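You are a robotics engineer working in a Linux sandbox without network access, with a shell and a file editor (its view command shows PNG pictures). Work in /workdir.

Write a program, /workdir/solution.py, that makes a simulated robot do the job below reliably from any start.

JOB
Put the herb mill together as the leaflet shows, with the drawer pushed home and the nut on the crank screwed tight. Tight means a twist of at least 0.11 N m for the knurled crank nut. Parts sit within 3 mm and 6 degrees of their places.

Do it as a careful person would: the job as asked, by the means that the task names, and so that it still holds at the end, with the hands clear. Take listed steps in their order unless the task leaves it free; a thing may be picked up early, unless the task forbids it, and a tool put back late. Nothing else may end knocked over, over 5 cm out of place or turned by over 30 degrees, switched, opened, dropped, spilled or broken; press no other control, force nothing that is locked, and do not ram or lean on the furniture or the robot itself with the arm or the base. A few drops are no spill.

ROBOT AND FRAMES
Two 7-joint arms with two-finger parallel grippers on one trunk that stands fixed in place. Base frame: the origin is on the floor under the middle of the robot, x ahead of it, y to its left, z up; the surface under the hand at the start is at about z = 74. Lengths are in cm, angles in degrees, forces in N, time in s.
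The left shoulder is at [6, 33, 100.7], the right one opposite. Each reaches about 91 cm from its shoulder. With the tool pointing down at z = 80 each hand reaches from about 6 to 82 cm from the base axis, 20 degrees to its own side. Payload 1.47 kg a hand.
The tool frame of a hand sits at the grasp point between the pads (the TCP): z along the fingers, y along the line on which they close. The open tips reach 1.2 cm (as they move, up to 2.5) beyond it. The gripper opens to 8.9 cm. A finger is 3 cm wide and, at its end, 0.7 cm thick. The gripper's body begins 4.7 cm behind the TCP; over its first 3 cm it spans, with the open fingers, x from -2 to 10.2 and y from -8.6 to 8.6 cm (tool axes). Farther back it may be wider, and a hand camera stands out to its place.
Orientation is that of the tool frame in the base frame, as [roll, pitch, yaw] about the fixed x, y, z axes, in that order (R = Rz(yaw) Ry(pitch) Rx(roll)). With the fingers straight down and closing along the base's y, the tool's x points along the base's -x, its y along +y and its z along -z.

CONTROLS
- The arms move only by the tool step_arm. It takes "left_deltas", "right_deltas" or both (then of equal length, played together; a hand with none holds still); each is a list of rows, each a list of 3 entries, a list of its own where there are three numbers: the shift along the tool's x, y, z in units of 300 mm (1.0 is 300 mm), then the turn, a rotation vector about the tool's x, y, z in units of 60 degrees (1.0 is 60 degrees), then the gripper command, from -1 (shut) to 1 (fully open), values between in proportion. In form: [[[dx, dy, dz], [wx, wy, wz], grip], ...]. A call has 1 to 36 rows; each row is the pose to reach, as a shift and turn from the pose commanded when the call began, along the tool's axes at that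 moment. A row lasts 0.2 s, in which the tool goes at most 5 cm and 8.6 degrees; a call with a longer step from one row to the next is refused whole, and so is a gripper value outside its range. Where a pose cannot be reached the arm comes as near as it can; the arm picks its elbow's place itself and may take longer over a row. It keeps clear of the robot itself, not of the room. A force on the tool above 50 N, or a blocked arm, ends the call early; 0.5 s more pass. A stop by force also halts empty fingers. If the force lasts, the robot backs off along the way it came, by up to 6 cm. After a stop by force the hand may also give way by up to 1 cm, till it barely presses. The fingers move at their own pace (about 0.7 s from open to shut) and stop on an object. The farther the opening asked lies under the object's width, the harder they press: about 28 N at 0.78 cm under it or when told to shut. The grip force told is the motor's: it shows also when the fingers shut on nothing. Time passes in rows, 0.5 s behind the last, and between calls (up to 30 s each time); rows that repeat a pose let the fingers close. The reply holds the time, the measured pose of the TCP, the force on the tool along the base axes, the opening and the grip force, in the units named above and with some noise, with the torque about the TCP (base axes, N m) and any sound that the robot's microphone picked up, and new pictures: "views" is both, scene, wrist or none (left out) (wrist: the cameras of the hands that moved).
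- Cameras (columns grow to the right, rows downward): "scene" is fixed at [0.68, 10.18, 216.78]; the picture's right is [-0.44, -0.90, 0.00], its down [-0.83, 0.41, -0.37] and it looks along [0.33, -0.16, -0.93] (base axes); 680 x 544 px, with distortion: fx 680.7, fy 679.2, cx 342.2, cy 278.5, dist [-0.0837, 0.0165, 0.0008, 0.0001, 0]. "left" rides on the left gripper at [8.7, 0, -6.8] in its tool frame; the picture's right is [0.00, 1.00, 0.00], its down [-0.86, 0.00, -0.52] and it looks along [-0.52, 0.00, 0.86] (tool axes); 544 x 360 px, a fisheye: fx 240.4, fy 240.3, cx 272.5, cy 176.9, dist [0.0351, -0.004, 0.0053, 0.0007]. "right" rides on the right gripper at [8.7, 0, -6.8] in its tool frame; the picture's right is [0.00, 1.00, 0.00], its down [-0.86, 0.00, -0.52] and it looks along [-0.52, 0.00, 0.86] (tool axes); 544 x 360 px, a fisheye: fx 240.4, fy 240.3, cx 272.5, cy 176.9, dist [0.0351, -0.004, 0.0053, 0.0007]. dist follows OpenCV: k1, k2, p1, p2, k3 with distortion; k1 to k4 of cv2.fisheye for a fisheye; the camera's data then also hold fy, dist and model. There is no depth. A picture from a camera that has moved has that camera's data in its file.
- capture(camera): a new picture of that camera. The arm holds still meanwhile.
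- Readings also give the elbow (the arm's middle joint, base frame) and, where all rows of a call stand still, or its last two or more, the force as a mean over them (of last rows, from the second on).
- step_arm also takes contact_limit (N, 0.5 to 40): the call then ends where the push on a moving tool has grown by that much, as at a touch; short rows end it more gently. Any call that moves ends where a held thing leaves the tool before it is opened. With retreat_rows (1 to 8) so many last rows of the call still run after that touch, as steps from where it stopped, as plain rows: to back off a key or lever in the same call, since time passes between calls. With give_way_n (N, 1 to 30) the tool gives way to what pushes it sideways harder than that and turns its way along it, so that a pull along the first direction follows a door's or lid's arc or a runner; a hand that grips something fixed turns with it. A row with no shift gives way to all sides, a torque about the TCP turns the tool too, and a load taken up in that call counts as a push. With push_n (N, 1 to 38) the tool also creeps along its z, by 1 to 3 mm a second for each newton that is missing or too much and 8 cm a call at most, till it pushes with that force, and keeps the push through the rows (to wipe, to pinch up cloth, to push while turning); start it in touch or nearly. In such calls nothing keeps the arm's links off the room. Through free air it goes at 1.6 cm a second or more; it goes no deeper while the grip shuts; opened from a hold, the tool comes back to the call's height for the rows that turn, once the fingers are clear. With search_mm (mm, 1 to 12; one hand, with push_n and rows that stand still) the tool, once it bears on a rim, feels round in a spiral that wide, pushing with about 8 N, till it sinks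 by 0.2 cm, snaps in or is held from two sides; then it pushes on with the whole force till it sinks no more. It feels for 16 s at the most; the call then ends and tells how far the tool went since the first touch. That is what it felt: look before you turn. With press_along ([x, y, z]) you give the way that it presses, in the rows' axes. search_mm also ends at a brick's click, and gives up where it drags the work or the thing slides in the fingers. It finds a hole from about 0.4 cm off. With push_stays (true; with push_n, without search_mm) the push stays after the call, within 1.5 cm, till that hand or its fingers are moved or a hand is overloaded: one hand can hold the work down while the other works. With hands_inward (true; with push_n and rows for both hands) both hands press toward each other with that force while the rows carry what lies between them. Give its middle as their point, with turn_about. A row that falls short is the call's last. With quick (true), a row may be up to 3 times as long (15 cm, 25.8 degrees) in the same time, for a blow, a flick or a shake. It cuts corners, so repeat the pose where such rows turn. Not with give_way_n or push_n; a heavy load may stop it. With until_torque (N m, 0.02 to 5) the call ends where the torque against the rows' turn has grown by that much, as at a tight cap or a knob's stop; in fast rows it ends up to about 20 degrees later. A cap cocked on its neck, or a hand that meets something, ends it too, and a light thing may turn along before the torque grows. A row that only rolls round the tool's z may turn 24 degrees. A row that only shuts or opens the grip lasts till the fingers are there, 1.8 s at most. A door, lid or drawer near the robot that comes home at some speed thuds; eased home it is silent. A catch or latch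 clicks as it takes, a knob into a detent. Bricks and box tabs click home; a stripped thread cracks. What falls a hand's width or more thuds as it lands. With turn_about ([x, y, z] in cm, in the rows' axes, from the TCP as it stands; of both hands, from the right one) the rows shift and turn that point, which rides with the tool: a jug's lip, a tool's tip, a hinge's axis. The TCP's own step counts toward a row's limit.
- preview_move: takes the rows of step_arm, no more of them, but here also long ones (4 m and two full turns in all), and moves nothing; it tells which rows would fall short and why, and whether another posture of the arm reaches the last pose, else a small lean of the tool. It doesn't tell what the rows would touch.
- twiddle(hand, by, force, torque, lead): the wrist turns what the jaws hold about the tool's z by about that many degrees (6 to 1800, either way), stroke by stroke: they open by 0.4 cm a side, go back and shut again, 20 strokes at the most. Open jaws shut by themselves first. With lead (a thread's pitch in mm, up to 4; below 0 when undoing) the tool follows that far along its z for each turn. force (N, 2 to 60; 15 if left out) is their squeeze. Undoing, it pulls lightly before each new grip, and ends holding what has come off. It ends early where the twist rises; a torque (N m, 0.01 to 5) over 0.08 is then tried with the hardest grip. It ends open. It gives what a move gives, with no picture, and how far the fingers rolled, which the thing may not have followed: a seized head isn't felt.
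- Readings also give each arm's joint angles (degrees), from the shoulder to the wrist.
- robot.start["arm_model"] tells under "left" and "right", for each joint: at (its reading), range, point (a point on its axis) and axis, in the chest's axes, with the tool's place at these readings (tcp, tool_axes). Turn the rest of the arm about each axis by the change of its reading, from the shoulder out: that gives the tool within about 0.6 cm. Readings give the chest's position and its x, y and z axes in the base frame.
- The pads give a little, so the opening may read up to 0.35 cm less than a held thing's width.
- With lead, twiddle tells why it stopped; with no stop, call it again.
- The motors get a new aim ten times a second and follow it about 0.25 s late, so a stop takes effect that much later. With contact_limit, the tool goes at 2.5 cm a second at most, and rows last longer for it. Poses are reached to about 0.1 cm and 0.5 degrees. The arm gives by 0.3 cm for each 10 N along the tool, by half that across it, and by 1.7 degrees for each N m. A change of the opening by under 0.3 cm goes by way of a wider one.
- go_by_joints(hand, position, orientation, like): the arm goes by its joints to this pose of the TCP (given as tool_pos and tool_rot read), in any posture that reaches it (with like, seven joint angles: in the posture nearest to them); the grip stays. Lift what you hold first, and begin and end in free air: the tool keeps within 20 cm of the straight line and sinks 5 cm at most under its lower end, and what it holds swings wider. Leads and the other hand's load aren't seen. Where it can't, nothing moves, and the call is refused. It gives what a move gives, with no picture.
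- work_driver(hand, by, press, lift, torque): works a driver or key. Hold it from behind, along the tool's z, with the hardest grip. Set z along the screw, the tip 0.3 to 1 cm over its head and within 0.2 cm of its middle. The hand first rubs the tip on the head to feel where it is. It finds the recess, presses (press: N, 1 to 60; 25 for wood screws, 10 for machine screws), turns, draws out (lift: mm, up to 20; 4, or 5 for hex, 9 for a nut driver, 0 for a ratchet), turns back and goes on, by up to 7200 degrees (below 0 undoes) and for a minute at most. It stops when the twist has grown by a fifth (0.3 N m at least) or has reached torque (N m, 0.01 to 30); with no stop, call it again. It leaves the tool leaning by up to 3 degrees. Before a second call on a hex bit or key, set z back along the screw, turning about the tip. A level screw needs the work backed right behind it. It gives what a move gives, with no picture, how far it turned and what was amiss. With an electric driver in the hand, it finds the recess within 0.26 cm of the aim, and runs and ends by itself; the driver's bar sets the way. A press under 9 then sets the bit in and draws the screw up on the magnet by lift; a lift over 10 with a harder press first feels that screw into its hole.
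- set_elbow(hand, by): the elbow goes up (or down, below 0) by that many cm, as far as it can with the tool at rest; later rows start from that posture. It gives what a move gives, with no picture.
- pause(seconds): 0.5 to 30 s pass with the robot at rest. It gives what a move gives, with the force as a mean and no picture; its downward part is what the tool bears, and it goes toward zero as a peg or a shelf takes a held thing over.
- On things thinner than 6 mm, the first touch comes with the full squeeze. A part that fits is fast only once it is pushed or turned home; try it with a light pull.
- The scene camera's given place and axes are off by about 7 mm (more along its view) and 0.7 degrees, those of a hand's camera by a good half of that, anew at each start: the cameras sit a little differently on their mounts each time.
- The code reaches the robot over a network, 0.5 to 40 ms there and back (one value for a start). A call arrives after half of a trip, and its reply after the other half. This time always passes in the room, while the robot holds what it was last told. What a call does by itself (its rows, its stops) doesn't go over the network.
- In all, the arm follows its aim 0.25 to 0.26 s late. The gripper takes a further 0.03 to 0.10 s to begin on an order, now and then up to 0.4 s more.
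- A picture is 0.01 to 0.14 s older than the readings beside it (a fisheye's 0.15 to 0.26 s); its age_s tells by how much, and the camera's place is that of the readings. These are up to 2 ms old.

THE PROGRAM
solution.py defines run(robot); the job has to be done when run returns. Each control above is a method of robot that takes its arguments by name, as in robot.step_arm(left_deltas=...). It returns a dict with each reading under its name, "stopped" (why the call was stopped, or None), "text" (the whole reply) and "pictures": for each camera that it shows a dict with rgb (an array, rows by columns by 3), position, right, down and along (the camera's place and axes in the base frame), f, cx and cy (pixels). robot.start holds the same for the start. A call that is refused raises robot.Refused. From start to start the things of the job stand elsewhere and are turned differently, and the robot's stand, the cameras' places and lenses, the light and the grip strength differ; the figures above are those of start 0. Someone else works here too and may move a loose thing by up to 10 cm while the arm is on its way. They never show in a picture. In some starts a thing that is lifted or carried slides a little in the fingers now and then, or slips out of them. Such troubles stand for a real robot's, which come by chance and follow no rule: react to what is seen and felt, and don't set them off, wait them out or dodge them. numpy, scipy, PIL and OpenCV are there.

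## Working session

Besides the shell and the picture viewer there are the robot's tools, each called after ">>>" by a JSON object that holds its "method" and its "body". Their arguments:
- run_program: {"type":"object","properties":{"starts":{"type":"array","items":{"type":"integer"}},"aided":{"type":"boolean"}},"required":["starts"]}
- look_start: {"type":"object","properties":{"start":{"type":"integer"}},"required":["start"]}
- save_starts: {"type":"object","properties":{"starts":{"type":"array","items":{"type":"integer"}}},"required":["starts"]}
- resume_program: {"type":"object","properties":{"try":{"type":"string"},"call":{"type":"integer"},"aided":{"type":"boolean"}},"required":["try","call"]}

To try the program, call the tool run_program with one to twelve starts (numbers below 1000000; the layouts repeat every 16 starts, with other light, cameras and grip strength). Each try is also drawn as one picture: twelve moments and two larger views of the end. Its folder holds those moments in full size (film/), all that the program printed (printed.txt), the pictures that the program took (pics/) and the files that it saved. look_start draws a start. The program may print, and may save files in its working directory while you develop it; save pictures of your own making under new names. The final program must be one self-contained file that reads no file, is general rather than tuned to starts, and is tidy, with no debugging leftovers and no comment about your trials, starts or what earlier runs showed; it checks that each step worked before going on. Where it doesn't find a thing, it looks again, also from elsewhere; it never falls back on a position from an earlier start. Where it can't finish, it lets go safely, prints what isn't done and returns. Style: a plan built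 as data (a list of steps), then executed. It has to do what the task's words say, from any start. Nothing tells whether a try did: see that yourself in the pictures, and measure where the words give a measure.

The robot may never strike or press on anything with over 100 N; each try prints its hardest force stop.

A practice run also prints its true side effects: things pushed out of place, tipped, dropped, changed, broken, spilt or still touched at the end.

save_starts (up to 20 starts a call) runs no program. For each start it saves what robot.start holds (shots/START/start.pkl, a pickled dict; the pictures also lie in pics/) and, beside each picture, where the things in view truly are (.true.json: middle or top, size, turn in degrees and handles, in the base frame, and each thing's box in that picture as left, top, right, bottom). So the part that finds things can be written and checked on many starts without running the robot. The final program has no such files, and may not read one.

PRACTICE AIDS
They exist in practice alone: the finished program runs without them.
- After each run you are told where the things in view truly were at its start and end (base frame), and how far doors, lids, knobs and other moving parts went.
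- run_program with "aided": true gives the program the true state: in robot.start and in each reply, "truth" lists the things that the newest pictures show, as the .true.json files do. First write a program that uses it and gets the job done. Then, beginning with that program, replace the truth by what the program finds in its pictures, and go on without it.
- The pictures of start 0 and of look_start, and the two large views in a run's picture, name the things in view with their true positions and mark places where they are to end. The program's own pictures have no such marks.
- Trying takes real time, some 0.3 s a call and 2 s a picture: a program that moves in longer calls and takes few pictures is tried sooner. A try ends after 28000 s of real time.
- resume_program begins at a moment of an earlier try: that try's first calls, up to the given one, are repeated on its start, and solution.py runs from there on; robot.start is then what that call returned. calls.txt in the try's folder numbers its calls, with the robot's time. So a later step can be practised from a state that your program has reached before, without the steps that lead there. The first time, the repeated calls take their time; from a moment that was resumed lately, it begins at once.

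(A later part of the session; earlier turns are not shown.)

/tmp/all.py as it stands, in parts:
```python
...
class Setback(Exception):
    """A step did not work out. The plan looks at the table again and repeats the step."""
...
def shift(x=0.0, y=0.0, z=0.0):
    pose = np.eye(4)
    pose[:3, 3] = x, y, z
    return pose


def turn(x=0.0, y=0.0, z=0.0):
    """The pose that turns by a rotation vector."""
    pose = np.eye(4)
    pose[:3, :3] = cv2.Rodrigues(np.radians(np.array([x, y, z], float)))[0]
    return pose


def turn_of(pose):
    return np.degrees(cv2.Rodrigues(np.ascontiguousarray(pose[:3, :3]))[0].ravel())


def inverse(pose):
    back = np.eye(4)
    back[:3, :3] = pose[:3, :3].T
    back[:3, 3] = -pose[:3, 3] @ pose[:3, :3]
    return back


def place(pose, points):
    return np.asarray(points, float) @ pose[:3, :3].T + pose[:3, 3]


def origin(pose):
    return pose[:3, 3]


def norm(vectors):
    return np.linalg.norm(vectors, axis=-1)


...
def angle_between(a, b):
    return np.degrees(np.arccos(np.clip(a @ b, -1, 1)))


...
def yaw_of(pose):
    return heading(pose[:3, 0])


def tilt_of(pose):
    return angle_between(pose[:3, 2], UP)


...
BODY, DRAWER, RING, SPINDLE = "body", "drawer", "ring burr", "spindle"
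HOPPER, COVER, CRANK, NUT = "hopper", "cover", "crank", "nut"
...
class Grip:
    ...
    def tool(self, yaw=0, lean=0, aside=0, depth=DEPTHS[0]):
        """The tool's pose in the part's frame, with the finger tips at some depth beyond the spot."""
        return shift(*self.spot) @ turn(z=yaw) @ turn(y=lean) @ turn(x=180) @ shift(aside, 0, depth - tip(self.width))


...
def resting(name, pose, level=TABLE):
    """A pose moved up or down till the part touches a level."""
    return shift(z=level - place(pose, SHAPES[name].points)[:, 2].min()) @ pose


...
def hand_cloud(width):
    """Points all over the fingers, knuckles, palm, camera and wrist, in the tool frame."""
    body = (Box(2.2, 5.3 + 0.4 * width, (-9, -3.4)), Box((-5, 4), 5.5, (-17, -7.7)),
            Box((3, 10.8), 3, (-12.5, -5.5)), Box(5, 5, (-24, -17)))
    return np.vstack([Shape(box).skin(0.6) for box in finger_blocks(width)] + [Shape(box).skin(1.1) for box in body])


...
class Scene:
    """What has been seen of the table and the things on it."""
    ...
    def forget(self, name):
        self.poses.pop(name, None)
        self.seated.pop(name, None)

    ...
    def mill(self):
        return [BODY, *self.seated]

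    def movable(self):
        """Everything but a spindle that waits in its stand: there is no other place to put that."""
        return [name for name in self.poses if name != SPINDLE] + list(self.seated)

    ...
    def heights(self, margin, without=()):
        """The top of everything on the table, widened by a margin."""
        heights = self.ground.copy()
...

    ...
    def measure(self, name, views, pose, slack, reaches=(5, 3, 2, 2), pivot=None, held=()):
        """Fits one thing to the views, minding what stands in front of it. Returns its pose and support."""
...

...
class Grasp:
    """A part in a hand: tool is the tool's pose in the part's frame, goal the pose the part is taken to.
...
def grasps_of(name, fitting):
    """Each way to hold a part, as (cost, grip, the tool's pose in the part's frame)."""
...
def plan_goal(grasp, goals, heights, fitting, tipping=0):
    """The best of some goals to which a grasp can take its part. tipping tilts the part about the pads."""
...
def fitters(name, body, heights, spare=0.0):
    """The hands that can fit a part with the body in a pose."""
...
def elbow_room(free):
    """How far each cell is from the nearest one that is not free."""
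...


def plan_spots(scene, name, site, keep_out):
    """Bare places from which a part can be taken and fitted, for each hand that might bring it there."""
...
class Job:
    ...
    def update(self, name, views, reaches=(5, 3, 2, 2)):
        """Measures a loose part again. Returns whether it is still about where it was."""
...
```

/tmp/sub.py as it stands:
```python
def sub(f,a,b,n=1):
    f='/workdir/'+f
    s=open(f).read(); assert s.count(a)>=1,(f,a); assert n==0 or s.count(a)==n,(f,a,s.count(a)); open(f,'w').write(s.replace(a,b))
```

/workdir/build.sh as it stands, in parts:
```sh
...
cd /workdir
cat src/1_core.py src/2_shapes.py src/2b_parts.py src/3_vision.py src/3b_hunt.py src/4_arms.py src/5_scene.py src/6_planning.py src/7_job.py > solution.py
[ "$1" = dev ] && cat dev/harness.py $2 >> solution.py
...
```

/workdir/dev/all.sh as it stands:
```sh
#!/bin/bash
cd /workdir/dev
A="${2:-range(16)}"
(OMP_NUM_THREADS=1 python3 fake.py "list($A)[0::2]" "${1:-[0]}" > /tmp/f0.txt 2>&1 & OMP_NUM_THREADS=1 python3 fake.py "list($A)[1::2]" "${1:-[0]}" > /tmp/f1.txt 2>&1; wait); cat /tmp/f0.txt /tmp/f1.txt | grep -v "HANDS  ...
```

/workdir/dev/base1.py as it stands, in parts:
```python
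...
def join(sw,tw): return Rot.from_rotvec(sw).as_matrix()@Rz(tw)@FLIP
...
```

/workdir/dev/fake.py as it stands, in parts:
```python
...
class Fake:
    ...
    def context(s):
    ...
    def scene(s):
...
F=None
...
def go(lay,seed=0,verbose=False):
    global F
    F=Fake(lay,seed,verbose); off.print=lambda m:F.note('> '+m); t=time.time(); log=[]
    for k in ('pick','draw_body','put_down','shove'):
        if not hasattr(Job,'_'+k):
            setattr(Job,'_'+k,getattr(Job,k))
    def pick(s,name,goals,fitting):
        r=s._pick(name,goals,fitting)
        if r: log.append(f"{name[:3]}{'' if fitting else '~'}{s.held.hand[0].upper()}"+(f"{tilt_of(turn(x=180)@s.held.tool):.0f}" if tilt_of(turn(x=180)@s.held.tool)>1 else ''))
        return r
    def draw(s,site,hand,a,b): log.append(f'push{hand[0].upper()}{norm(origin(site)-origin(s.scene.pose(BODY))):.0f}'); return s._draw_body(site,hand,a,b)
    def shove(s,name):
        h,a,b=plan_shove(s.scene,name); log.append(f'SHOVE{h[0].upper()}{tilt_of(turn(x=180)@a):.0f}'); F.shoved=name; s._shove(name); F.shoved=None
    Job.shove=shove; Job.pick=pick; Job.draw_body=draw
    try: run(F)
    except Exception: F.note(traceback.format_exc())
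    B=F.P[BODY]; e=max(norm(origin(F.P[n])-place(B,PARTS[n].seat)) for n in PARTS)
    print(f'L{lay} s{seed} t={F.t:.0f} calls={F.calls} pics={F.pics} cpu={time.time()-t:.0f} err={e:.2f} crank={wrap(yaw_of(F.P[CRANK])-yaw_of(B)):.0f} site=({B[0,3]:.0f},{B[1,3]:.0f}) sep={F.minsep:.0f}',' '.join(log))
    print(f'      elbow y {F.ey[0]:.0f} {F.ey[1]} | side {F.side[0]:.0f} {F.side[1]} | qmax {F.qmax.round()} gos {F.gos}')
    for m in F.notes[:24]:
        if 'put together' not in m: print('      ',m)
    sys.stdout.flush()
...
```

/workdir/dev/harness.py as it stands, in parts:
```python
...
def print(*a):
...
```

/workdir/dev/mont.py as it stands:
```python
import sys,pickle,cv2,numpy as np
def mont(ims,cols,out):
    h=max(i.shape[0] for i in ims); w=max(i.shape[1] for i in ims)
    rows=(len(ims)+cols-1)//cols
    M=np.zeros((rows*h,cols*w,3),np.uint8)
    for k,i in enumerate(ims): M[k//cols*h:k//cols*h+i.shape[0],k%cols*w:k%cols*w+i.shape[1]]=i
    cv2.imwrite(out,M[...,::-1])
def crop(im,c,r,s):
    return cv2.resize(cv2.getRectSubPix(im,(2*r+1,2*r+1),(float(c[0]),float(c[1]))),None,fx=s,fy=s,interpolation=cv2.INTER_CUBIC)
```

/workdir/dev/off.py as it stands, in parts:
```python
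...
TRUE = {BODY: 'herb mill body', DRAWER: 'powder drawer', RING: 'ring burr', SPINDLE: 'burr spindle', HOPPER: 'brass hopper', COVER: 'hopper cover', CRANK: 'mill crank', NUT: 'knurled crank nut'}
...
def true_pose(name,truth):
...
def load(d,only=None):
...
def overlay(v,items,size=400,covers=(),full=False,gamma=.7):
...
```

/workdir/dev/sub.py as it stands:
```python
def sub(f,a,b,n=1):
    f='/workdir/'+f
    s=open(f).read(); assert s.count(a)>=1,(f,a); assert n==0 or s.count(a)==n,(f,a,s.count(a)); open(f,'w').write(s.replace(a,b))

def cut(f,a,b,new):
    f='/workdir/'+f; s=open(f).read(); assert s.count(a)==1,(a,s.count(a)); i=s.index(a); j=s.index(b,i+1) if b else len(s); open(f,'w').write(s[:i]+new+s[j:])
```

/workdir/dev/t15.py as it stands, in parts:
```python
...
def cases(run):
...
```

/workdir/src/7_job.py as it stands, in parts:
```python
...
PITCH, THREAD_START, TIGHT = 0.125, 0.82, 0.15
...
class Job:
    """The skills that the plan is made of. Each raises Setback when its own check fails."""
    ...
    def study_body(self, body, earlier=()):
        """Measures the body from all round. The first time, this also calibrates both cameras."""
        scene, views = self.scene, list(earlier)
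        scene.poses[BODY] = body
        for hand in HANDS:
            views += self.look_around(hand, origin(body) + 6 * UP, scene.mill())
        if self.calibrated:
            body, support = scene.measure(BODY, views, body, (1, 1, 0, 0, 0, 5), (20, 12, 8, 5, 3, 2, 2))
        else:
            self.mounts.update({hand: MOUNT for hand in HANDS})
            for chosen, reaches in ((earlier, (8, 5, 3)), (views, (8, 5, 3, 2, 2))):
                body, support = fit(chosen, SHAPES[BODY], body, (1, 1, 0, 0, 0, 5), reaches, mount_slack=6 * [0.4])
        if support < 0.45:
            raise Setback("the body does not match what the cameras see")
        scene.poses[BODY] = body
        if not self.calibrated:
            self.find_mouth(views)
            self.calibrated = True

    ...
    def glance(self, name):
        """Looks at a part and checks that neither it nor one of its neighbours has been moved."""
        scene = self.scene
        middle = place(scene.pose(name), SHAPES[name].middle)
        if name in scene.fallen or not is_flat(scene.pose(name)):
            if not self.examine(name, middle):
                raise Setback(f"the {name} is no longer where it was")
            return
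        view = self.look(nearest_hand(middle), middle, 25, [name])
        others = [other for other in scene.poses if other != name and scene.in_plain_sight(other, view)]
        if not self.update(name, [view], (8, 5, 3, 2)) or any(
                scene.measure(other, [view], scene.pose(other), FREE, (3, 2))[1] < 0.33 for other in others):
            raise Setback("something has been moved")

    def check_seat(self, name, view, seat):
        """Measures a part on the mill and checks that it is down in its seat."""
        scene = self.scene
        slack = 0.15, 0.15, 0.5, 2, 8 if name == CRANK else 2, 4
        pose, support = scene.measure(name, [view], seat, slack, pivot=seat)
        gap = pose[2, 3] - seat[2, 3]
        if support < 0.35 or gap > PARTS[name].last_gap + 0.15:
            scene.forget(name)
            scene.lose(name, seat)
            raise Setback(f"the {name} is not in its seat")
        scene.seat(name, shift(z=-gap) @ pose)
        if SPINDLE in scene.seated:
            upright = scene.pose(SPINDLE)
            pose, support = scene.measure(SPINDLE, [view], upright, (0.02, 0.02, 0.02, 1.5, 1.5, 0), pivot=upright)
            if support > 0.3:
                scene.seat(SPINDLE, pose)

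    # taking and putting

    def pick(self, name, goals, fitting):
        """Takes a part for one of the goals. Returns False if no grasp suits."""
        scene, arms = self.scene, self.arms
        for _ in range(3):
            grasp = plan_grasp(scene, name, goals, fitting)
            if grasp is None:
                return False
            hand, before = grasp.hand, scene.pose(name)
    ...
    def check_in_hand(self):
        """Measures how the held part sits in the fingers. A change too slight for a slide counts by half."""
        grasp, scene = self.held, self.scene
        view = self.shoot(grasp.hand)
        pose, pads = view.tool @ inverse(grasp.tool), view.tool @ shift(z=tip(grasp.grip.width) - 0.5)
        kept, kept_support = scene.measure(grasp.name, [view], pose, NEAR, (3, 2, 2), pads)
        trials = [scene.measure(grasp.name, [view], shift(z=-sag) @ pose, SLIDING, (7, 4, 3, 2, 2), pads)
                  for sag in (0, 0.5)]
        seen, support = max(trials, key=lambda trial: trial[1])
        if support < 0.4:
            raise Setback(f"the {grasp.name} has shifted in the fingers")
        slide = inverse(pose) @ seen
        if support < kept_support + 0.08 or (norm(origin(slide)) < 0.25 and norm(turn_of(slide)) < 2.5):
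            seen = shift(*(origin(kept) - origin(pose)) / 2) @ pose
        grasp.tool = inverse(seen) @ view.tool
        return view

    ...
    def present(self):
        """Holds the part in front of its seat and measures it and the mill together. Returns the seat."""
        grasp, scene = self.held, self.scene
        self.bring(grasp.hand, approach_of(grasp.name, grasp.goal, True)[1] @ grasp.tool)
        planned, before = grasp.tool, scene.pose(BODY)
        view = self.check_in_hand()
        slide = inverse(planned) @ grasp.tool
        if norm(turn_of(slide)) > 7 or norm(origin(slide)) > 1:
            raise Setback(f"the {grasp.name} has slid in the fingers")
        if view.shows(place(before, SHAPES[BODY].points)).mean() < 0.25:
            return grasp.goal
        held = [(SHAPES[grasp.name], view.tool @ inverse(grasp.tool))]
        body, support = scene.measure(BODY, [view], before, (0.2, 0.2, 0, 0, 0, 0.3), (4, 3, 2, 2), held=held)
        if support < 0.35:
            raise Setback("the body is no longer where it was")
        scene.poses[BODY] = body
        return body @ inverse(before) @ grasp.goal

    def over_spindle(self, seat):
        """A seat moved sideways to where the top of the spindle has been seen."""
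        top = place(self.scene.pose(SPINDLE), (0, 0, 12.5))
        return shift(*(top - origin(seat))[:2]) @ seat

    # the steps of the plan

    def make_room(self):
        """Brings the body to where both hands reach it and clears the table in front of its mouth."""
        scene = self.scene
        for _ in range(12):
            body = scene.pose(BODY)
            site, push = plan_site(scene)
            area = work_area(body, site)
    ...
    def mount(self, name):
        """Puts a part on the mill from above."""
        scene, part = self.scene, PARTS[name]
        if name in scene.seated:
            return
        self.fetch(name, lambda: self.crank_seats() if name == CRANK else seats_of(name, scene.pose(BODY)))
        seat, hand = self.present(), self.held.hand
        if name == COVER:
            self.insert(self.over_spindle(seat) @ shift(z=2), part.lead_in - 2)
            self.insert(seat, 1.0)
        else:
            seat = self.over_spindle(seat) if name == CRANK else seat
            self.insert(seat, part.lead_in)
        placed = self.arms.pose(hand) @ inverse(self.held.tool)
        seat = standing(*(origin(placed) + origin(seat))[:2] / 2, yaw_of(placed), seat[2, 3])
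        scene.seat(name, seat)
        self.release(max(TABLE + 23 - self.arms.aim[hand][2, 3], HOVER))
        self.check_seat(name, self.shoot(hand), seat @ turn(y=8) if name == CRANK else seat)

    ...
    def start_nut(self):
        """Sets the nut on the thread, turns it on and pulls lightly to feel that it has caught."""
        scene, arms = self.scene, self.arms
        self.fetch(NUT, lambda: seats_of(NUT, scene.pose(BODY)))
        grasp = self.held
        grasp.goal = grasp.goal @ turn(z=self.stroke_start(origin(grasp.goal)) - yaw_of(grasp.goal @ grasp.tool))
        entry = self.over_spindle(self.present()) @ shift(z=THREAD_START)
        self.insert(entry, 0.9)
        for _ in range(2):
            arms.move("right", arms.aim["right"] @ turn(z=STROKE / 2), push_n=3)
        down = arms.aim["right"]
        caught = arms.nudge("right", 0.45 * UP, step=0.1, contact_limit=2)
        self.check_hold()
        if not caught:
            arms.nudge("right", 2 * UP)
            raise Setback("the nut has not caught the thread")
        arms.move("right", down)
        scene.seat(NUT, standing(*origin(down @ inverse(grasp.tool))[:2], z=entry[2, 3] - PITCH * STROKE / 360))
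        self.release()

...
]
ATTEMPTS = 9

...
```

```bash
cd /workdir/dev && cat > t16.py <<'EOF'
from off import *
rows=[]
for run in sorted(os.listdir('/workdir/runs')):
    if run[:3] not in('015','016','019','020'): continue
    d='/workdir/runs/'+run
    if not os.path.exists(d+'/meas.pkl'): continue
    M=pickle.load(open(d+'/meas.pkl','rb')); L=pickle.load(open(d+'/rec.pkl','rb'))
    truths=[];t={}
    for n,k,r in L:
        for x in r.get('truth') or []: t[x['name']]=x
        truths.append(dict(t))
    for i,m in enumerate(M):
        if m[1]!='present': continue
        name=M[i-1][2]
        if name not in (COVER,CRANK,NUT): continue
        body=m[5][0]; seated=m[7]; T=truths[m[0]]
        prev={COVER:HOPPER,CRANK:COVER,NUT:CRANK}[name]
        A=origin(body)[:2]; B=place(body@seated[SPINDLE],(0,0,12.5))[:2]; C=origin(body@seated[prev])[:2]
        # where the hand finally was
        j=m[0]; stops=0
        while j<len(L)-1 and not(L[j][0]=='step_arm' and 'release' in L[j][2].get('tag','')+' ') and 'recover' not in L[j][2].get('tag',''):
            stops+= 'insert' in L[j][2].get('tag','') and bool(L[j][2].get('stopped')); j+=1
        tgt=origin(true_pose({COVER:BODY,CRANK:COVER,NUT:CRANK}[name],T))[:2]
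        Tn=truths[min(j+6,len(L)-1)]
        fin=origin(true_pose(name,Tn))[:2]
        rows.append((name,run,stops,A-tgt,B-tgt,C-tgt,fin-tgt))
for r in sorted(rows,key=lambda r:r[:2]): print(r[0],r[1],'stops',r[2],*[f'{norm(x):.2f}' for x in r[3:]])
for n in (COVER,CRANK,NUT): print(n,[round(float(np.median([norm(r[k]) for r in rows if r[0]==n])),2) for k in (3,4,5,6)])
EOF
python3 t16.py
```

```text
cover 015_start12 stops 1 0.05 0.28 0.20 0.00
cover 015_start3 stops 1 0.09 0.12 0.16 0.10
cover 015_start8 stops 1 0.03 0.28 0.04 0.00
cover 016_start101 stops 1 0.05 0.14 0.10 0.00
cover 016_start103 stops 1 0.04 0.11 0.10 0.00
cover 016_start107 stops 1 0.07 0.15 0.12 0.00
cover 016_start110 stops 1 0.08 0.15 0.20 0.14
cover 016_start97 stops 1 0.05 0.10 0.17 0.10
cover 016_start98 stops 1 0.14 0.21 0.26 0.14
cover 019_start12 stops 1 0.05 0.08 0.10 0.00
cover 019_start3 stops 1 0.19 0.36 0.24 0.14
cover 019_start9 stops 1 0.03 0.12 0.11 0.00
cover 020_start113 stops 1 0.03 0.19 0.08 0.10
cover 020_start114 stops 9 0.03 0.73 0.11 0.00
cover 020_start115 stops 1 0.07 0.06 0.12 0.10
cover 020_start117 stops 1 0.03 0.14 0.04 0.00
cover 020_start118 stops 1 0.05 0.04 0.05 0.00
cover 020_start119 stops 1 0.04 0.03 0.06 0.00
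cover 020_start120 stops 1 0.04 0.04 0.03 0.00
cover 020_start121 stops 1 0.06 0.06 0.14 0.14
cover 020_start122 stops 1 0.07 0.10 0.04 0.00
cover 020_start123 stops 1 0.05 0.23 0.17 0.10
crank 015_start12 stops 11 0.05 0.17 0.14 0.26
crank 015_start3 stops 1 0.14 0.22 0.19 0.42
crank 015_start8 stops 2 0.07 0.10 0.08 0.48
crank 016_start101 stops 1 0.08 0.14 0.12 0.33
crank 016_start103 stops 2 0.00 0.03 0.04 0.36
crank 016_start107 stops 1 0.09 0.12 0.09 0.35
crank 016_start110 stops 1 0.14 0.26 0.09 0.37
crank 016_start97 stops 1 0.13 0.16 0.10 0.35
crank 016_start98 stops 1 0.10 0.14 0.08 0.34
crank 019_start12 stops 11 0.05 0.06 0.03 20.99
crank 019_start12 stops 9 0.10 0.10 0.09 0.25
crank 019_start3 stops 3 0.11 0.24 0.18 0.33
crank 019_start3 stops 6 0.08 0.19 0.09 0.34
crank 019_start9 stops 14 0.01 0.13 0.02 0.23
crank 020_start113 stops 1 0.10 0.15 0.06 0.30
crank 020_start114 stops 19 0.08 0.76 0.13 19.41
crank 020_start114 stops 19 0.07 0.76 0.11 16.62
crank 020_start114 stops 19 0.07 0.75 0.11 21.35
crank 020_start114 stops 19 0.06 0.84 0.09 20.67
crank 020_start114 stops 19 0.02 0.79 0.04 22.04
crank 020_start114 stops 19 0.05 0.76 0.09 20.57
crank 020_start115 stops 1 0.08 0.08 0.10 0.33
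crank 020_start117 stops 1 0.03 0.08 0.12 0.27
crank 020_start118 stops 1 0.07 0.11 0.07 0.36
crank 020_start119 stops 1 0.04 0.05 0.08 0.38
crank 020_start120 stops 1 0.12 0.12 0.08 0.42
crank 020_start121 stops 1 0.08 0.07 0.06 0.33
crank 020_start122 stops 1 0.10 0.13 0.13 0.31
crank 020_start123 stops 8 0.08 0.13 0.13 0.30
nut 015_start12 stops 1 0.33 0.29 0.05 0.26
nut 015_start3 stops 1 0.37 0.33 0.41 0.31
nut 015_start8 stops 1 0.54 0.25 0.52 0.39
nut 016_start101 stops 1 0.34 0.29 0.55 0.33
nut 016_start107 stops 1 0.37 0.25 0.59 0.35
nut 016_start110 stops 1 0.29 0.07 0.08 0.12
nut 016_start97 stops 2 0.40 0.31 0.41 0.41
nut 016_start98 stops 3 0.39 0.36 0.50 0.22
nut 019_start12 stops 1 0.29 0.25 0.18 0.33
nut 019_start3 stops 1 0.30 0.08 0.07 0.24
nut 019_start9 stops 1 0.23 0.16 0.05 0.23
nut 020_start113 stops 1 0.29 0.08 0.26 0.21
nut 020_start115 stops 1 0.41 0.30 0.41 0.38
nut 020_start117 stops 1 0.32 0.20 0.35 0.27
nut 020_start118 stops 1 0.30 0.16 0.30 0.29
nut 020_start119 stops 1 0.36 0.07 0.12 0.30
nut 020_start120 stops 8 0.50 0.60 0.84 0.42
nut 020_start121 stops 1 0.27 0.13 0.08 0.23
nut 020_start122 stops 1 0.20 0.05 0.03 0.12
nut 020_start123 stops 2 0.37 0.36 0.18 0.34
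cover [0.05, 0.13, 0.11, 0.0]
crank [0.08, 0.14, 0.09, 0.35]
nut [0.33, 0.25, 0.28, 0.29]
```

```bash
cd /workdir/dev && sed -i 's/rows.append((name,run,stops,A-tgt,B-tgt,C-tgt,fin-tgt))/tgt=fin if name==NUT else tgt; cr=true_pose(CRANK,T); rows.append((name,run,stops,A-tgt,B-tgt,C-tgt,fin-tgt)); name==NUT and print(run,stops,"along crank: fin-axis",((np.r_[fin,0]-origin(true_pose(BODY,T)))@cr[:3,:3])[:2],"A",(np.r_[A-fin,0]@cr[:3,:3])[:2],"B",(np.r_[B-fin,0]@cr[:3,:3])[:2])/' t16.py && python3 t16.py | grep -v "^cover 0\|^crank 0\|^nut 0"
```

```text
015_start12 1 along crank: fin-axis [0. 0.] A [-0.05 -0.05] B [-0.03  0.04]
015_start3 1 along crank: fin-axis [ 0.1  -0.01] A [-0.07 -0.03] B [-0.02 -0.04]
015_start8 1 along crank: fin-axis [0.09 0.04] A [-0.15  0.  ] B [0.14 0.03]
016_start101 1 along crank: fin-axis [0. 0.] A [-0.03 -0.07] B [ 0.03 -0.03]
016_start107 1 along crank: fin-axis [0. 0.] A [-0.01 -0.05] B [ 0.11 -0.01]
016_start110 1 along crank: fin-axis [ 0.13 -0.05] A [-0.17 -0.01] B [0.05 0.03]
016_start97 2 along crank: fin-axis [0. 0.] A [0.02 0.07] B [0.11 0.  ]
016_start98 3 along crank: fin-axis [0.2  0.02] A [-0.17 -0.02] B [-0.12 -0.09]
019_start12 1 along crank: fin-axis [-0.06  0.08] A [ 0.02 -0.07] B [ 0.08 -0.01]
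019_start3 1 along crank: fin-axis [ 0.14 -0.04] A [-0.1   0.06] B [0.17 0.07]
019_start9 1 along crank: fin-axis [0. 0.] A [-0.01 -0.08] B [ 0.06 -0.05]
020_start113 1 along crank: fin-axis [ 0.1 -0. ] A [-0.09 -0.08] B [ 0.15 -0.01]
020_start115 1 along crank: fin-axis [0. 0.] A [-0.03 -0.05] B [ 0.11 -0.11]
020_start117 1 along crank: fin-axis [0. 0.] A [-0.03 -0.07] B [ 0.11 -0.08]
020_start118 1 along crank: fin-axis [0.08 0.06] A [-0.01  0.03] B [0.14 0.01]
020_start119 1 along crank: fin-axis [ 0.09 -0.05] A [-0.06 -0.03] B [0.23 0.03]
020_start120 8 along crank: fin-axis [0. 0.] A [-0.08 -0.  ] B [-0.18  0.04]
020_start121 1 along crank: fin-axis [0. 0.] A [-0.05  0.02] B [0.09 0.06]
020_start122 1 along crank: fin-axis [ 0.21 -0.09] A [-0.1   0.04] B [0.06 0.05]
020_start123 2 along crank: fin-axis [0. 0.] A [-0.02  0.06] B [-0.01  0.03]
cover [0.05, 0.13, 0.11, 0.0]
crank [0.08, 0.14, 0.09, 0.35]
nut [0.08, 0.11, 0.15, 0.0]
```

```bash
cd /workdir/dev && cat > t17.py <<'EOF'
from t15 import *
ims=[]
for run,calls in (('020_start114',(209,348)),('020_start123',None),('019_start3',(317,374,406)),('019_start12',(277,)),('019_start9',(290,))):
    for c,name,pose,S,v,ms in cases(run):
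        if name!=SPINDLE or calls and c not in calls: continue
        pads=v.tool@shift(z=tip(v.width)-.5); T=v.truth.get(TRUE[name]); mid=SHAPES[name].middle; t=time.time()
        R=[]
        for sag in (0,.5,1,1.5,2):
            for tilt in (0,-8,8,-16,16):
                p=shift(z=-sag)@pads@turn(y=tilt)@inverse(pads)@pose
                q,s=S.measure(name,[v],p,SLIDING,(7,4,3,2,2),pads); R.append((s,sag,tilt,q))
        R.sort(key=lambda r:-r[0]); k,ks=S.measure(name,[v],pose,NEAR,(3,2,2),pads)
        print(run,c,f'lean {tilt_of(turn(x=180)@inverse(pose)@v.tool):.0f} true tilt',T['tilt'],f'near {ks:.2f} d{norm(place(k,mid)-T["centre"]):.2f} {time.time()-t:.1f}s',' | '.join(f'{s:.2f} ({sag},{tilt}) t{tilt_of(q):.1f} d{norm(place(q,mid)-T["centre"]):.2f}' for s,sag,tilt,q in R[:4]))
        ims.append(np.vstack([overlay(v,[(SHAPES[name],k)],230),overlay(v,[(SHAPES[name],R[0][3])],230)]))
cv2.imwrite('/tmp/a.png',np.vstack([np.hstack(ims[:5]),np.hstack((ims[5:]+5*[0*ims[0]])[:5])])[...,::-1])
EOF
python3 t17.py
```

```text
020_start114 209 lean 70 true tilt 18 near 0.42 d0.62 1.9s 0.72 (0,-16) t13.4 d0.20 | 0.69 (0.5,-16) t10.9 d0.19 | 0.69 (0,-8) t10.7 d0.18 | 0.55 (2,8) t6.3 d2.31
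020_start114 348 lean 70 true tilt 0 near 0.64 d0.08 1.4s 0.72 (0.5,-16) t3.6 d0.37 | 0.72 (0,-8) t3.7 d0.38 | 0.72 (0,0) t4.0 d0.42 | 0.71 (0,8) t5.0 d0.54
020_start123 135 lean 0 true tilt 3 near 0.32 d1.82 1.3s 0.72 (1.5,0) t2.0 d0.10 | 0.65 (2,0) t1.2 d0.24 | 0.55 (1.5,8) t4.1 d0.50 | 0.55 (2,-8) t3.6 d0.27
020_start123 236 lean 2 true tilt 3 near 0.38 d1.63 1.3s 0.74 (1.5,0) t2.5 d0.14 | 0.73 (1.5,8) t2.6 d0.15 | 0.63 (1,0) t4.0 d0.28 | 0.61 (2,0) t0.6 d0.15
020_start123 307 lean 70 true tilt 0 near 0.50 d0.07 1.2s 0.68 (0,0) t1.6 d0.26 | 0.59 (0,-16) t11.4 d0.38 | 0.59 (0,8) t5.5 d0.18 | 0.55 (0,-8) t8.5 d0.15
019_start3 317 lean 70 true tilt 3 near 0.56 d0.19 1.9s 0.58 (0,-8) t0.5 d0.31 | 0.58 (0,0) t1.5 d0.38 | 0.56 (0,8) t4.0 d0.71 | 0.55 (0.5,-8) t2.2 d0.57
019_start3 374 lean 71 true tilt 4 near 0.41 d0.41 1.5s 0.64 (0,8) t0.7 d0.35 | 0.64 (0,0) t0.5 d0.34 | 0.54 (0.5,0) t1.9 d0.51 | 0.54 (0,-16) t9.2 d0.78
019_start3 406 lean 0 true tilt 0 near 0.71 d0.23 2.3s 0.72 (0,0) t0.3 d0.07 | 0.61 (0.5,0) t4.0 d0.40 | 0.61 (0,-8) t4.4 d0.47 | 0.56 (0.5,-8) t6.0 d0.37
019_start12 277 lean 0 true tilt 0 near 0.61 d0.18 2.0s 0.70 (0,0) t1.0 d0.13 | 0.55 (0.5,0) t3.0 d0.20 | 0.53 (0.5,8) t9.6 d0.41 | 0.51 (1,0) t4.5 d0.40
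019_start9 290 lean 0 true tilt 0 near 0.71 d0.12 2.3s 0.72 (0,0) t0.7 d0.13 | 0.61 (0,-8) t3.4 d0.10 | 0.55 (0.5,0) t5.0 d0.23 | 0.54 (1,0) t5.5 d0.52
```

View /tmp/a.png

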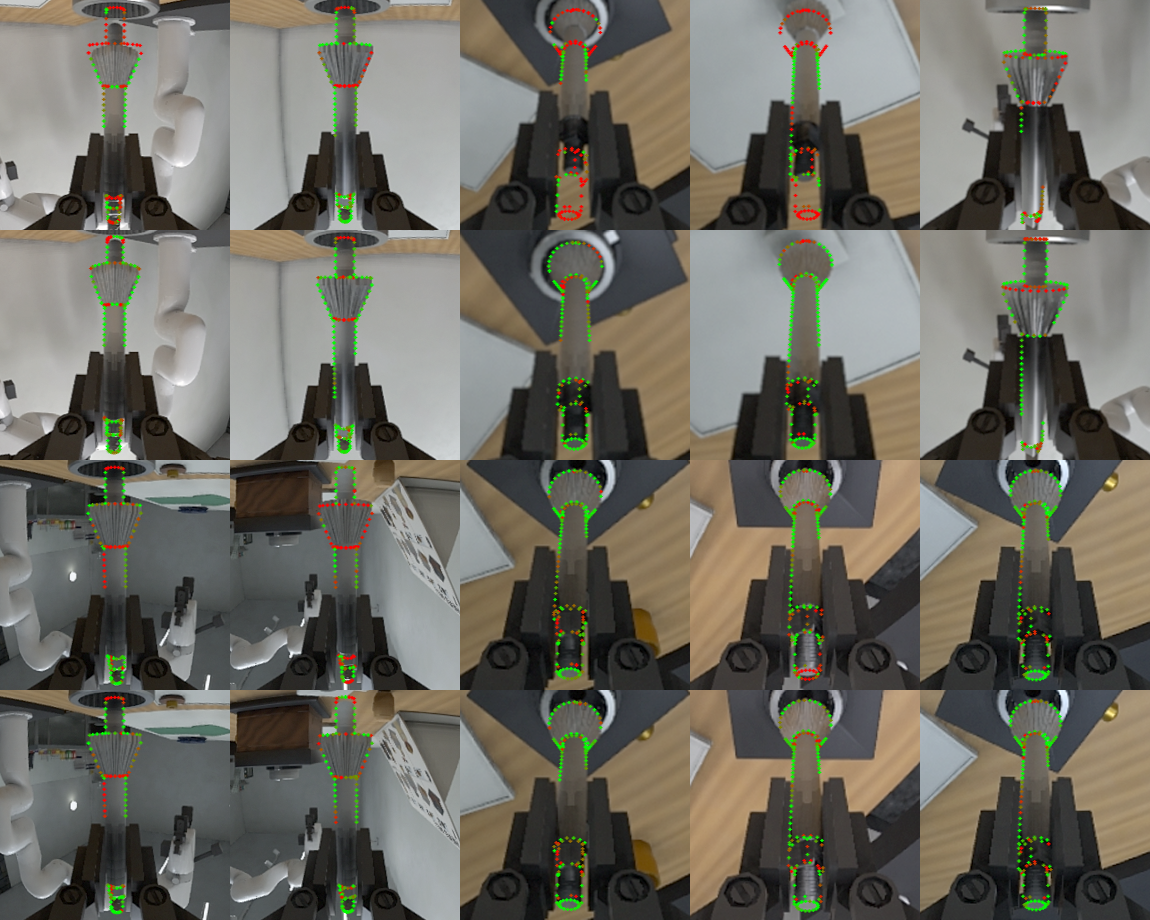

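```bash
cd /workdir/dev && cat > t18.py <<'EOF'
from t15 import *
d='/workdir/runs/020_start114'
S=Scene(); S.__dict__.update(pickle.load(open(d+'/scene297.pkl','rb'))[0])
c,name,pose,_,v,ms=[x for x in cases('020_start114') if x[0]==209][0]
tool=inverse(pose)@v.tool; print(origin(tool),tool[:3,:3])
g=Grasp(SPINDLE,'right',PARTS[SPINDLE].grips[1],tool)
S.poses[SPINDLE]=pose
spots=plan_spots(S,SPINDLE,S.pose(BODY),np.zeros(GRID,bool)); print({h:len(x) for h,x in spots.items()})
print([(round(c),origin(p).round().tolist(),round(yaw_of(p))) for c,p in spots['right']])
S.forget(SPINDLE)
for t in TIPPINGS:
    G=plan_goal(g,spots['right'],S.heights(.75),False,t)
    tip_over = min((turn(*side * t * tool[:3, 1]) for side in (1, -1)), key=lambda by: (by @ tool)[2, 2])
    print(t,G is not None, (tip_over@tool)[:3,2], place(resting(SPINDLE, tip_over) @ tool, hand_cloud(g.grip.opening))[:, 2].min())
EOF
python3 t18.py
```

```text
[0.   2.26 8.81] [[ 0.    1.    0.  ]
 [ 0.34  0.   -0.94]
 [-0.94 -0.   -0.34]]
{'left': 8, 'right': 8}
[(0, [59.0, 23.0, 75.0], 96), (0, [59.0, 23.0, 75.0], 141), (0, [59.0, 23.0, 75.0], -174), (0, [59.0, 23.0, 75.0], -129), (0, [59.0, 23.0, 75.0], -84), (0, [59.0, 23.0, 75.0], -39), (0, [59.0, 23.0, 75.0], 6), (0, [59.0, 23.0, 75.0], 51)]
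0 False [ 0.   -0.94 -0.34] 74.55953958270594
20 False [ 0.   -0.77 -0.64] 78.49235667242301
35 False [ 0.   -0.57 -0.82] 79.89141644514339
72 False [ 0.    0.03 -1.  ] 77.0923075329677
80 False [ 0.    0.17 -0.98] 76.12461000923082
90 False [ 0.    0.34 -0.94] 74.85912457623678
180 False [0.   0.94 0.34] 65.25157861263409
```

```bash
cd /workdir/dev && cat >> t18.py <<'EOF'
S.poses[SPINDLE]=pose
name=SPINDLE; scene=S; site=S.pose(BODY); keep_out=np.zeros(GRID,bool)
shape, heights = SHAPES[name], scene.heights(0.75, [name])
takers = fitters(name, site, scene.heights(0.75, scene.movable())); print(takers)
attitude = PARTS[name].fallen[0]
grasps = [grasp for grasp in grasps_of(name, True) if (attitude @ grasp[2])[2, 2] < -0.85 and abs((attitude @ grasp[2])[2, 1]) < 0.1]
print(len(grasps))
radius = norm(((shape.points - shape.middle) @ attitude[:3, :3].T)[:, :2]).max()
room = elbow_room(scene.bare & (heights < TABLE + 0.1) & ~keep_out) - radius
ranges = {hand: norm((CELLS - SHOULDER[hand])[..., :2]) for hand in HANDS}
fair = (room > 1.8) & (elbow_room(heights < TABLE + 7) > 12); print(radius,fair.sum())
fair &= np.any([np.abs(ranges[hand] - 48) < 14 for hand in takers], axis=0); print(fair.sum())
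im=np.dstack([scene.bare*100+fair*150,(heights>74.1)*200,(room>0)*200]).astype(np.uint8)[::-1,::-1]
cv2.imwrite('/tmp/a.png',cv2.resize(im,None,fx=1.5,fy=1.5)[...,::-1])
EOF
python3 t18.py | tail -4
```

```text
[]
24
6.49539259868414 17045
0
```

View /tmp/a.png

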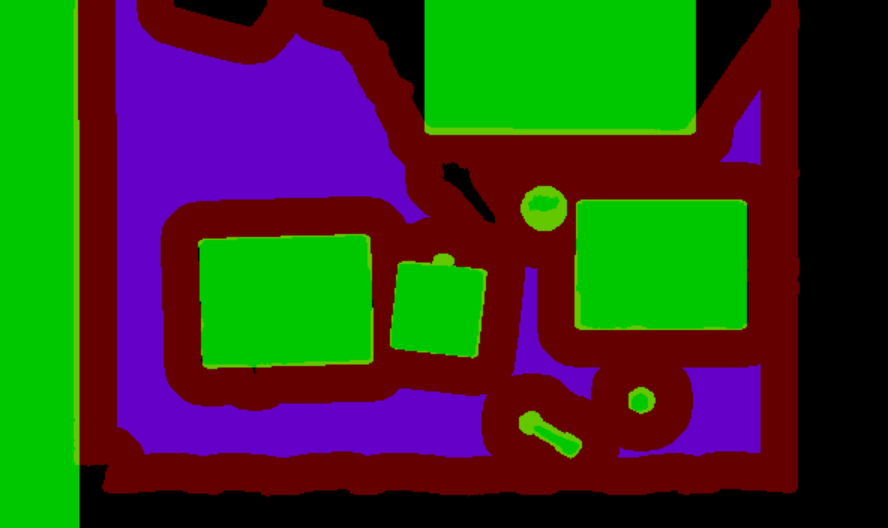

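```bash
cd /workdir/dev && cat > /tmp/e2.py <<'EOF'
import sys; sys.path.insert(0,'/workdir/dev')
from sub import *
sub('src/6_planning.py','takers = fitters(name, site, scene.heights(0.75, scene.movable()))','takers = fitters(name, site, scene.heights(0.75, [name, *scene.movable()]))')
cut('src/7_job.py','    def over_spindle(self, seat):','    # the steps of the plan','')
sub('src/7_job.py','''        if name == COVER:
            self.insert(self.over_spindle(seat) @ shift(z=2), part.lead_in - 2)
            self.insert(seat, 1.0)
        else:
            seat = self.over_spindle(seat) if name == CRANK else seat
            self.insert(seat, part.lead_in)
''','''        self.insert(seat, PARTS[name].lead_in)
''')
sub('src/7_job.py','''        scene, part = self.scene, PARTS[name]
        if name in scene.seated:''','''        scene = self.scene
        if name in scene.seated:''')
sub('src/7_job.py','entry = self.over_spindle(self.present()) @ shift(z=THREAD_START)','entry = self.present() @ shift(z=THREAD_START)')
cut('src/7_job.py','''        if SPINDLE in scene.seated:
            upright = scene.pose(SPINDLE)''','''
    # taking and putting''','')
sub('src/7_job.py','''        trials = [scene.measure(grasp.name, [view], shift(z=-sag) @ pose, SLIDING, (7, 4, 3, 2, 2), pads)
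                  for sag in (0, 0.5)]
''','''        slides = product((0, 0.5, 1, 1.5), (0, 12, -12)) if kept_support < 0.6 else [(0, 0)]
        starts = [shift(z=-sag) @ pads @ turn(y=swing) @ inverse(pads) @ pose for sag, swing in slides]
        trials = [scene.measure(grasp.name, [view], start, SLIDING, (7, 4, 3, 2, 2), pads) for start in starts]
''')
EOF
python3 /tmp/e2.py && cat >> fake.py.new <<'EOF'
EOF
rm fake.py.new; python3 - <<'EOF'
import sys; sys.path.insert(0,'/workdir/dev')
from sub import *
sub('dev/fake.py','''    Job.shove=shove;''','''    if not hasattr(Job,'_insert'): Job._insert=Job.insert; Job._let_go=Job.let_go
    failed=set()
    def insert(s,seat,lead):
        n=s.held.name
        if os.environ.get('FAIL') and n not in failed and 'put_down' not in F.context(): failed.add(n); raise Setback('test')
        return s._insert(seat,lead)
    def let_go(s):
        if s.held: log.append('LETGO-'+s.held.name)
        s._let_go()
    Job.insert=insert; Job.let_go=let_go
    Job.shove=shove;''')
sub('dev/all.sh','HANDS 1 in tighten','HANDS 1 in tighten\\|: test$')
sub('dev/all.sh','cut -c1-200','cut -c1-300')
EOF
cat > t19.py <<'EOF'
from t15 import *
out=[]
for run in sorted(os.listdir('/workdir/runs')):
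    if run[:3] not in('015','016','018','019','020'): continue
    for c,name,pose,S,v,ms in cases(run):
        pads=v.tool@shift(z=tip(v.width)-.5); T=v.truth.get(TRUE[name]); mid=SHAPES[name].middle
        k,ks=S.measure(name,[v],pose,NEAR,(3,2,2),pads)
        slides = product((0, 0.5, 1, 1.5), (0, 12, -12)) if ks < 0.6 else [(0, 0)]
        R=[S.measure(name,[v],shift(z=-a)@pads@turn(y=b)@inverse(pads)@pose,SLIDING,(7,4,3,2,2),pads) for a,b in slides]
        q,s=max(R,key=lambda r:r[1]); slide=inverse(pose)@q
        use=not(s<ks+.08 or (norm(origin(slide))<.25 and norm(turn_of(slide))<2.5))
        f=q if use else shift(*(origin(k)-origin(pose))/2)@pose
        e=norm(place(f,mid)-T['centre']); e0=norm(place(pose,mid)-T['centre'])
        if use or e>.25: print(run,c,name,f'near {ks:.2f} free {s:.2f} use {use} nominal d{e0:.2f} result d{e:.2f} tilt {tilt_of(f):.1f} true {T["tilt"]} slide {norm(origin(slide)):.2f} {norm(turn_of(slide)):.1f}')
EOF
python3 t19.py
```

```text
015_start3 59 drawer near 0.40 free 0.65 use True nominal d0.79 result d0.18 tilt 2.9 true 4 slide 0.80 3.0
015_start3 167 hopper near 0.50 free 0.70 use True nominal d0.37 result d0.09 tilt 0.4 true 0 slide 0.29 0.1
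016_start106 83 drawer near 0.26 free 0.68 use True nominal d0.89 result d0.09 tilt 6.0 true 6 slide 0.95 5.6
016_start106 163 ring burr near 0.55 free 0.71 use False nominal d0.29 result d0.28 tilt 0.1 true 1 slide 0.24 2.1
016_start107 233 crank near 0.65 free 0.66 use False nominal d0.30 result d0.32 tilt 0.1 true 3 slide 0.09 1.3
019_start3 62 drawer near 0.30 free 0.76 use True nominal d0.57 result d0.03 tilt 4.4 true 4 slide 0.58 4.5
019_start3 374 spindle near 0.41 free 0.64 use False nominal d0.41 result d0.40 tilt 0.2 true 4 slide 0.22 0.6
020_start114 96 drawer near 0.44 free 0.71 use True nominal d0.28 result d0.10 tilt 2.8 true 3 slide 0.35 2.8
020_start114 209 spindle near 0.42 free 0.71 use True nominal d0.64 result d0.28 tilt 11.9 true 18 slide 1.75 12.0
020_start117 67 drawer near 0.42 free 0.62 use True nominal d0.31 result d0.20 tilt 1.8 true 3 slide 0.44 2.1
020_start118 130 ring burr near 0.54 free 0.67 use True nominal d0.11 result d0.18 tilt 1.8 true 0 slide 0.25 1.7
020_start120 80 drawer near 0.46 free 0.69 use True nominal d0.27 result d0.10 tilt 3.1 true 3 slide 0.31 3.1
020_start120 204 spindle near 0.55 free 0.71 use True nominal d0.16 result d0.65 tilt 6.5 true 2 slide 0.21 6.7
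020_start122 209 crank near 0.75 free 0.79 use False nominal d0.23 result d0.26 tilt 0.1 true 0 slide 0.42 3.0
020_start123 135 spindle near 0.32 free 0.72 use True nominal d1.84 result d0.10 tilt 2.0 true 3 slide 1.83 2.0
020_start123 236 spindle near 0.38 free 0.74 use True nominal d1.64 result d0.14 tilt 2.5 true 3 slide 1.65 2.6
020_start123 307 spindle near 0.50 free 0.68 use True nominal d0.04 result d0.26 tilt 1.6 true 0 slide 0.48 1.6
```

```bash
cd /workdir/dev && (time FAIL=1 FAST=1 ./all.sh) 2>&1 | tail -60
```

```text
L0 s0 t=1063 calls=357 pics=134 cpu=35 err=0.07 crank=4 site=(47,0) sep=99 pushR10 dra~L draL draR rinR rinR spiL spiL hopR hopR covR covR craR craR nutR nutR
L2 s0 t=1056 calls=366 pics=136 cpu=44 err=0.07 crank=4 site=(51,5) sep=99 cra~L pushL9 dra~L draR draL rinL rinR spiL spiL hopR hopL covR covL craL craR nutR nutR
L4 s0 t=992 calls=345 pics=129 cpu=31 err=0.07 crank=4 site=(59,-4) sep=99 rin~R dra~R8 draL draR rinL rinR spiL spiL hopR hopL covR covL craR craR nutR nutR
L6 s0 t=1004 calls=348 pics=131 cpu=29 err=0.07 crank=4 site=(54,-3) sep=99 dra~L draR draR rin~L16 rinL rinR spiL spiL hopL hopR covR covL craR craR nutR nutR
L8 s0 t=980 calls=341 pics=129 cpu=24 err=0.07 crank=4 site=(43,10) sep=99 dra~L draR draR rinL rinR spiL spiL hopL hopR covR covR craL craL nut~R16 nutR nutR
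L10 s0 t=1025 calls=354 pics=134 cpu=27 err=0.07 crank=4 site=(51,9) sep=99 hop~L pushL9 draL draL rinL rinL spiL spiL hopR hopL covR covL craR craL nutR nutR
L12 s0 t=989 calls=348 pics=130 cpu=26 err=0.07 crank=4 site=(45,-0) sep=99 draL draL rin~L8 rinL rinL spiL spiL hopR hopL covR covL cra~R craR craL nutR nutR
L14 s0 t=1122 calls=392 pics=142 cpu=33 err=0.07 crank=4 site=(51,10) sep=99 dra~L cra~L pushL19 draL draL rin~L16 rinL rinR spiL spiL hopR hopL cov~R16 covR covL craR craL nutR nutR
L1 s0 t=1087 calls=372 pics=139 cpu=41 err=0.07 crank=4 site=(57,0) sep=99 pushR12 draL draR rin~L24 rinL rinR spiL spiL hopR hopL cov~R8 covR covL cra~R16 craL craR nutR nutR
L3 s0 t=1006 calls=352 pics=130 cpu=33 err=0.07 crank=4 site=(58,-1) sep=99 hop~R draL draR rinL rinR spiL spiL hopL hopR covR covL cra~L8 craR craL nutR nutR
L5 s0 t=1048 calls=361 pics=135 cpu=34 err=0.07 crank=4 site=(51,9) sep=99 pushL10 draL draR rin~L8 rinL rinR spiL spiL hopR hopL cov~L8 covR covL craL craL nutR nutR
L7 s0 t=1093 calls=388 pics=140 cpu=36 err=0.07 crank=4 site=(53,7) sep=99 rin~L cra~L pushL21 draL draL rinL rinR spiL spiL hopR hopR cov~L24 covR covR craR craR nut~R8 nutR nutR
L9 s0 t=1006 calls=347 pics=133 cpu=27 err=0.07 crank=4 site=(57,-1) sep=99 rin~R pushR9 draL draR rinL rinR spiL spiL hopR hopL covR covL craR craL nutR nutR
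L11 s0 t=1047 calls=361 pics=137 cpu=28 err=0.07 crank=4 site=(55,-4) sep=99 pushR12 draL draR rin~L16 rinL rinR spiL spiL hopR hopL covR covL cra~R craR craR nutR nutR
L13 s0 t=1052 calls=369 pics=139 cpu=30 err=0.07 crank=4 site=(55,3) sep=99 cra~L pushL18 draL draL rin~L8 rinL rinR spiL spiL hop~R24 hopR hopL covR covL craL craL nutR nutR
L15 s0 t=1028 calls=349 pics=132 cpu=24 err=0.07 crank=4 site=(47,13) sep=99 pushL9 draL draL rinL rinR spiL spiL hopR hopL covR covL craR craR nutR nutR

real	4m15.023s
user	8m11.909s
sys	0m7.944s
```

```bash
cd /workdir/dev && cat > /tmp/e3.py <<'EOF'
import sys; sys.path.insert(0,'/workdir/dev')
from sub import *
sub('src/7_job.py','''        scene.poses[BODY] = body
        return body @ inverse(before) @ grasp.goal
''','''        if angle_between(view.tool[:3, 2], -UP) < 40:
            scene.poses[BODY] = body
        return scene.pose(BODY) @ inverse(before) @ grasp.goal
''')
sub('src/7_job.py','''        """Holds the part in front of its seat and measures it and the mill together. Returns the seat."""''','''        """Holds the part in front of its seat and measures it and, if seen from above, the mill. Returns the seat."""''')
sub('src/7_job.py','ATTEMPTS = 9','ATTEMPTS = 12')
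EOF
python3 /tmp/e3.py; cd /workdir; awk 'length>120{print FILENAME":"FNR": "$0}' src/*.py; for r in 113 119 120 122 114; do echo == $r; grep -B3 "no longer where" runs/020_start$r/log.txt | grep "measure\|no longer" | cut -c1-170 | tail -2; done; python3 -m pyflakes solution.py 2>/dev/null | head
```

```text
src/3_vision.py:188:             self.directed[level, direction] = np.pad(sine * self.levels[level][1] - cosine * self.levels[level][0], BORDER)
src/6_planning.py:271:     start = shift(*origin(body) + (edge + 0.7) * towards(yaw) + 9 * UP) @ pointing(yaw, leaning(24, yaw)) @ shift(x=1.47)
src/6_planning.py:276:                 and all(lift_needed(heights, pose, hand_cloud(PUSH_OPENING)) < 0 for pose in between(start, end, 3, 8) + [start])):
src/7_job.py:106:             goals = {hand: aimed(np.array([x, y * SIDE[hand], TABLE]), height, pointing(0, leaning(31, 0))) for hand in HANDS}
src/7_job.py:107:             rises = {hand: lift_needed(heights, goal, hand_cloud(FULL_OPENING)) + TRAVEL_GAP for hand, goal in goals.items()}
src/7_job.py:202:                 views += self.look_around(OTHER[hand] if count == 1 and abs(point[1]) < 12 else hand, point, [], 30 * count)
src/7_job.py:444:             start, end = (shift(*place(pose, (0, y, 3.7))) @ down for pose, y in ((scene.pose(DRAWER), -8.3), (home, -7.55)))
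src/7_job.py:553:         blocker = shift(*axis + 5.5 * towards(side) + 19.6 * UP) @ pointing(side, leaning(70, side + 180)) @ shift(z=-tip(0))
== 113
[ 179 #60]    measure update drawer 0.04 [64.5 31.2 74.8] yaw -86.6 tilt 0.0 moved [-0.06 -0.13 -0.  ] err [ 1.1   7.7   0.   -1.55] truetilt 0
[ 179 #60] slide the drawer into the body: the drawer is no longer where it was
== 119
[ 246 #92]    measure update drawer 0.15 [65.59 54.   74.8 ] yaw 166.4 tilt 0.0 moved [ 0.15  0.39 -0.  ] err [-0.21  7.1  -0.    5.37] truetilt 0
[ 246 #92] slide the drawer into the body: the drawer is no longer where it was
== 120
[ 121 #38]    measure update drawer 0.23 [63.08 49.67 74.8 ] yaw -84.4 tilt 0.0 moved [-0.6  -0.02 -0.  ] err [ 0.08  5.17 -0.   -0.41] truetilt 0
[ 121 #38] slide the drawer into the body: the drawer is no longer where it was
== 122
[  96 #38]    measure update hopper 0.12 [61.74  2.76 74.  ] yaw -0.0 tilt 0.0 moved [-0.06  0.09 -0.  ] err [ 4.24 -2.74 -0.   -0.  ] truetilt 0
[  96 #38] slide the drawer into the body: the hopper is no longer where it was
== 114
[ 270 #114]    measure update ring burr 0.21 [70.5 20.3 74. ] yaw 115.8 tilt 0.0 moved [ 0.05 -0.13 -0.  ] err [  0.2    6.2    0.   -12.21] truetilt 0
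[ 270 #114] seat the ring burr in the notches: the ring burr is no longer where it was
```

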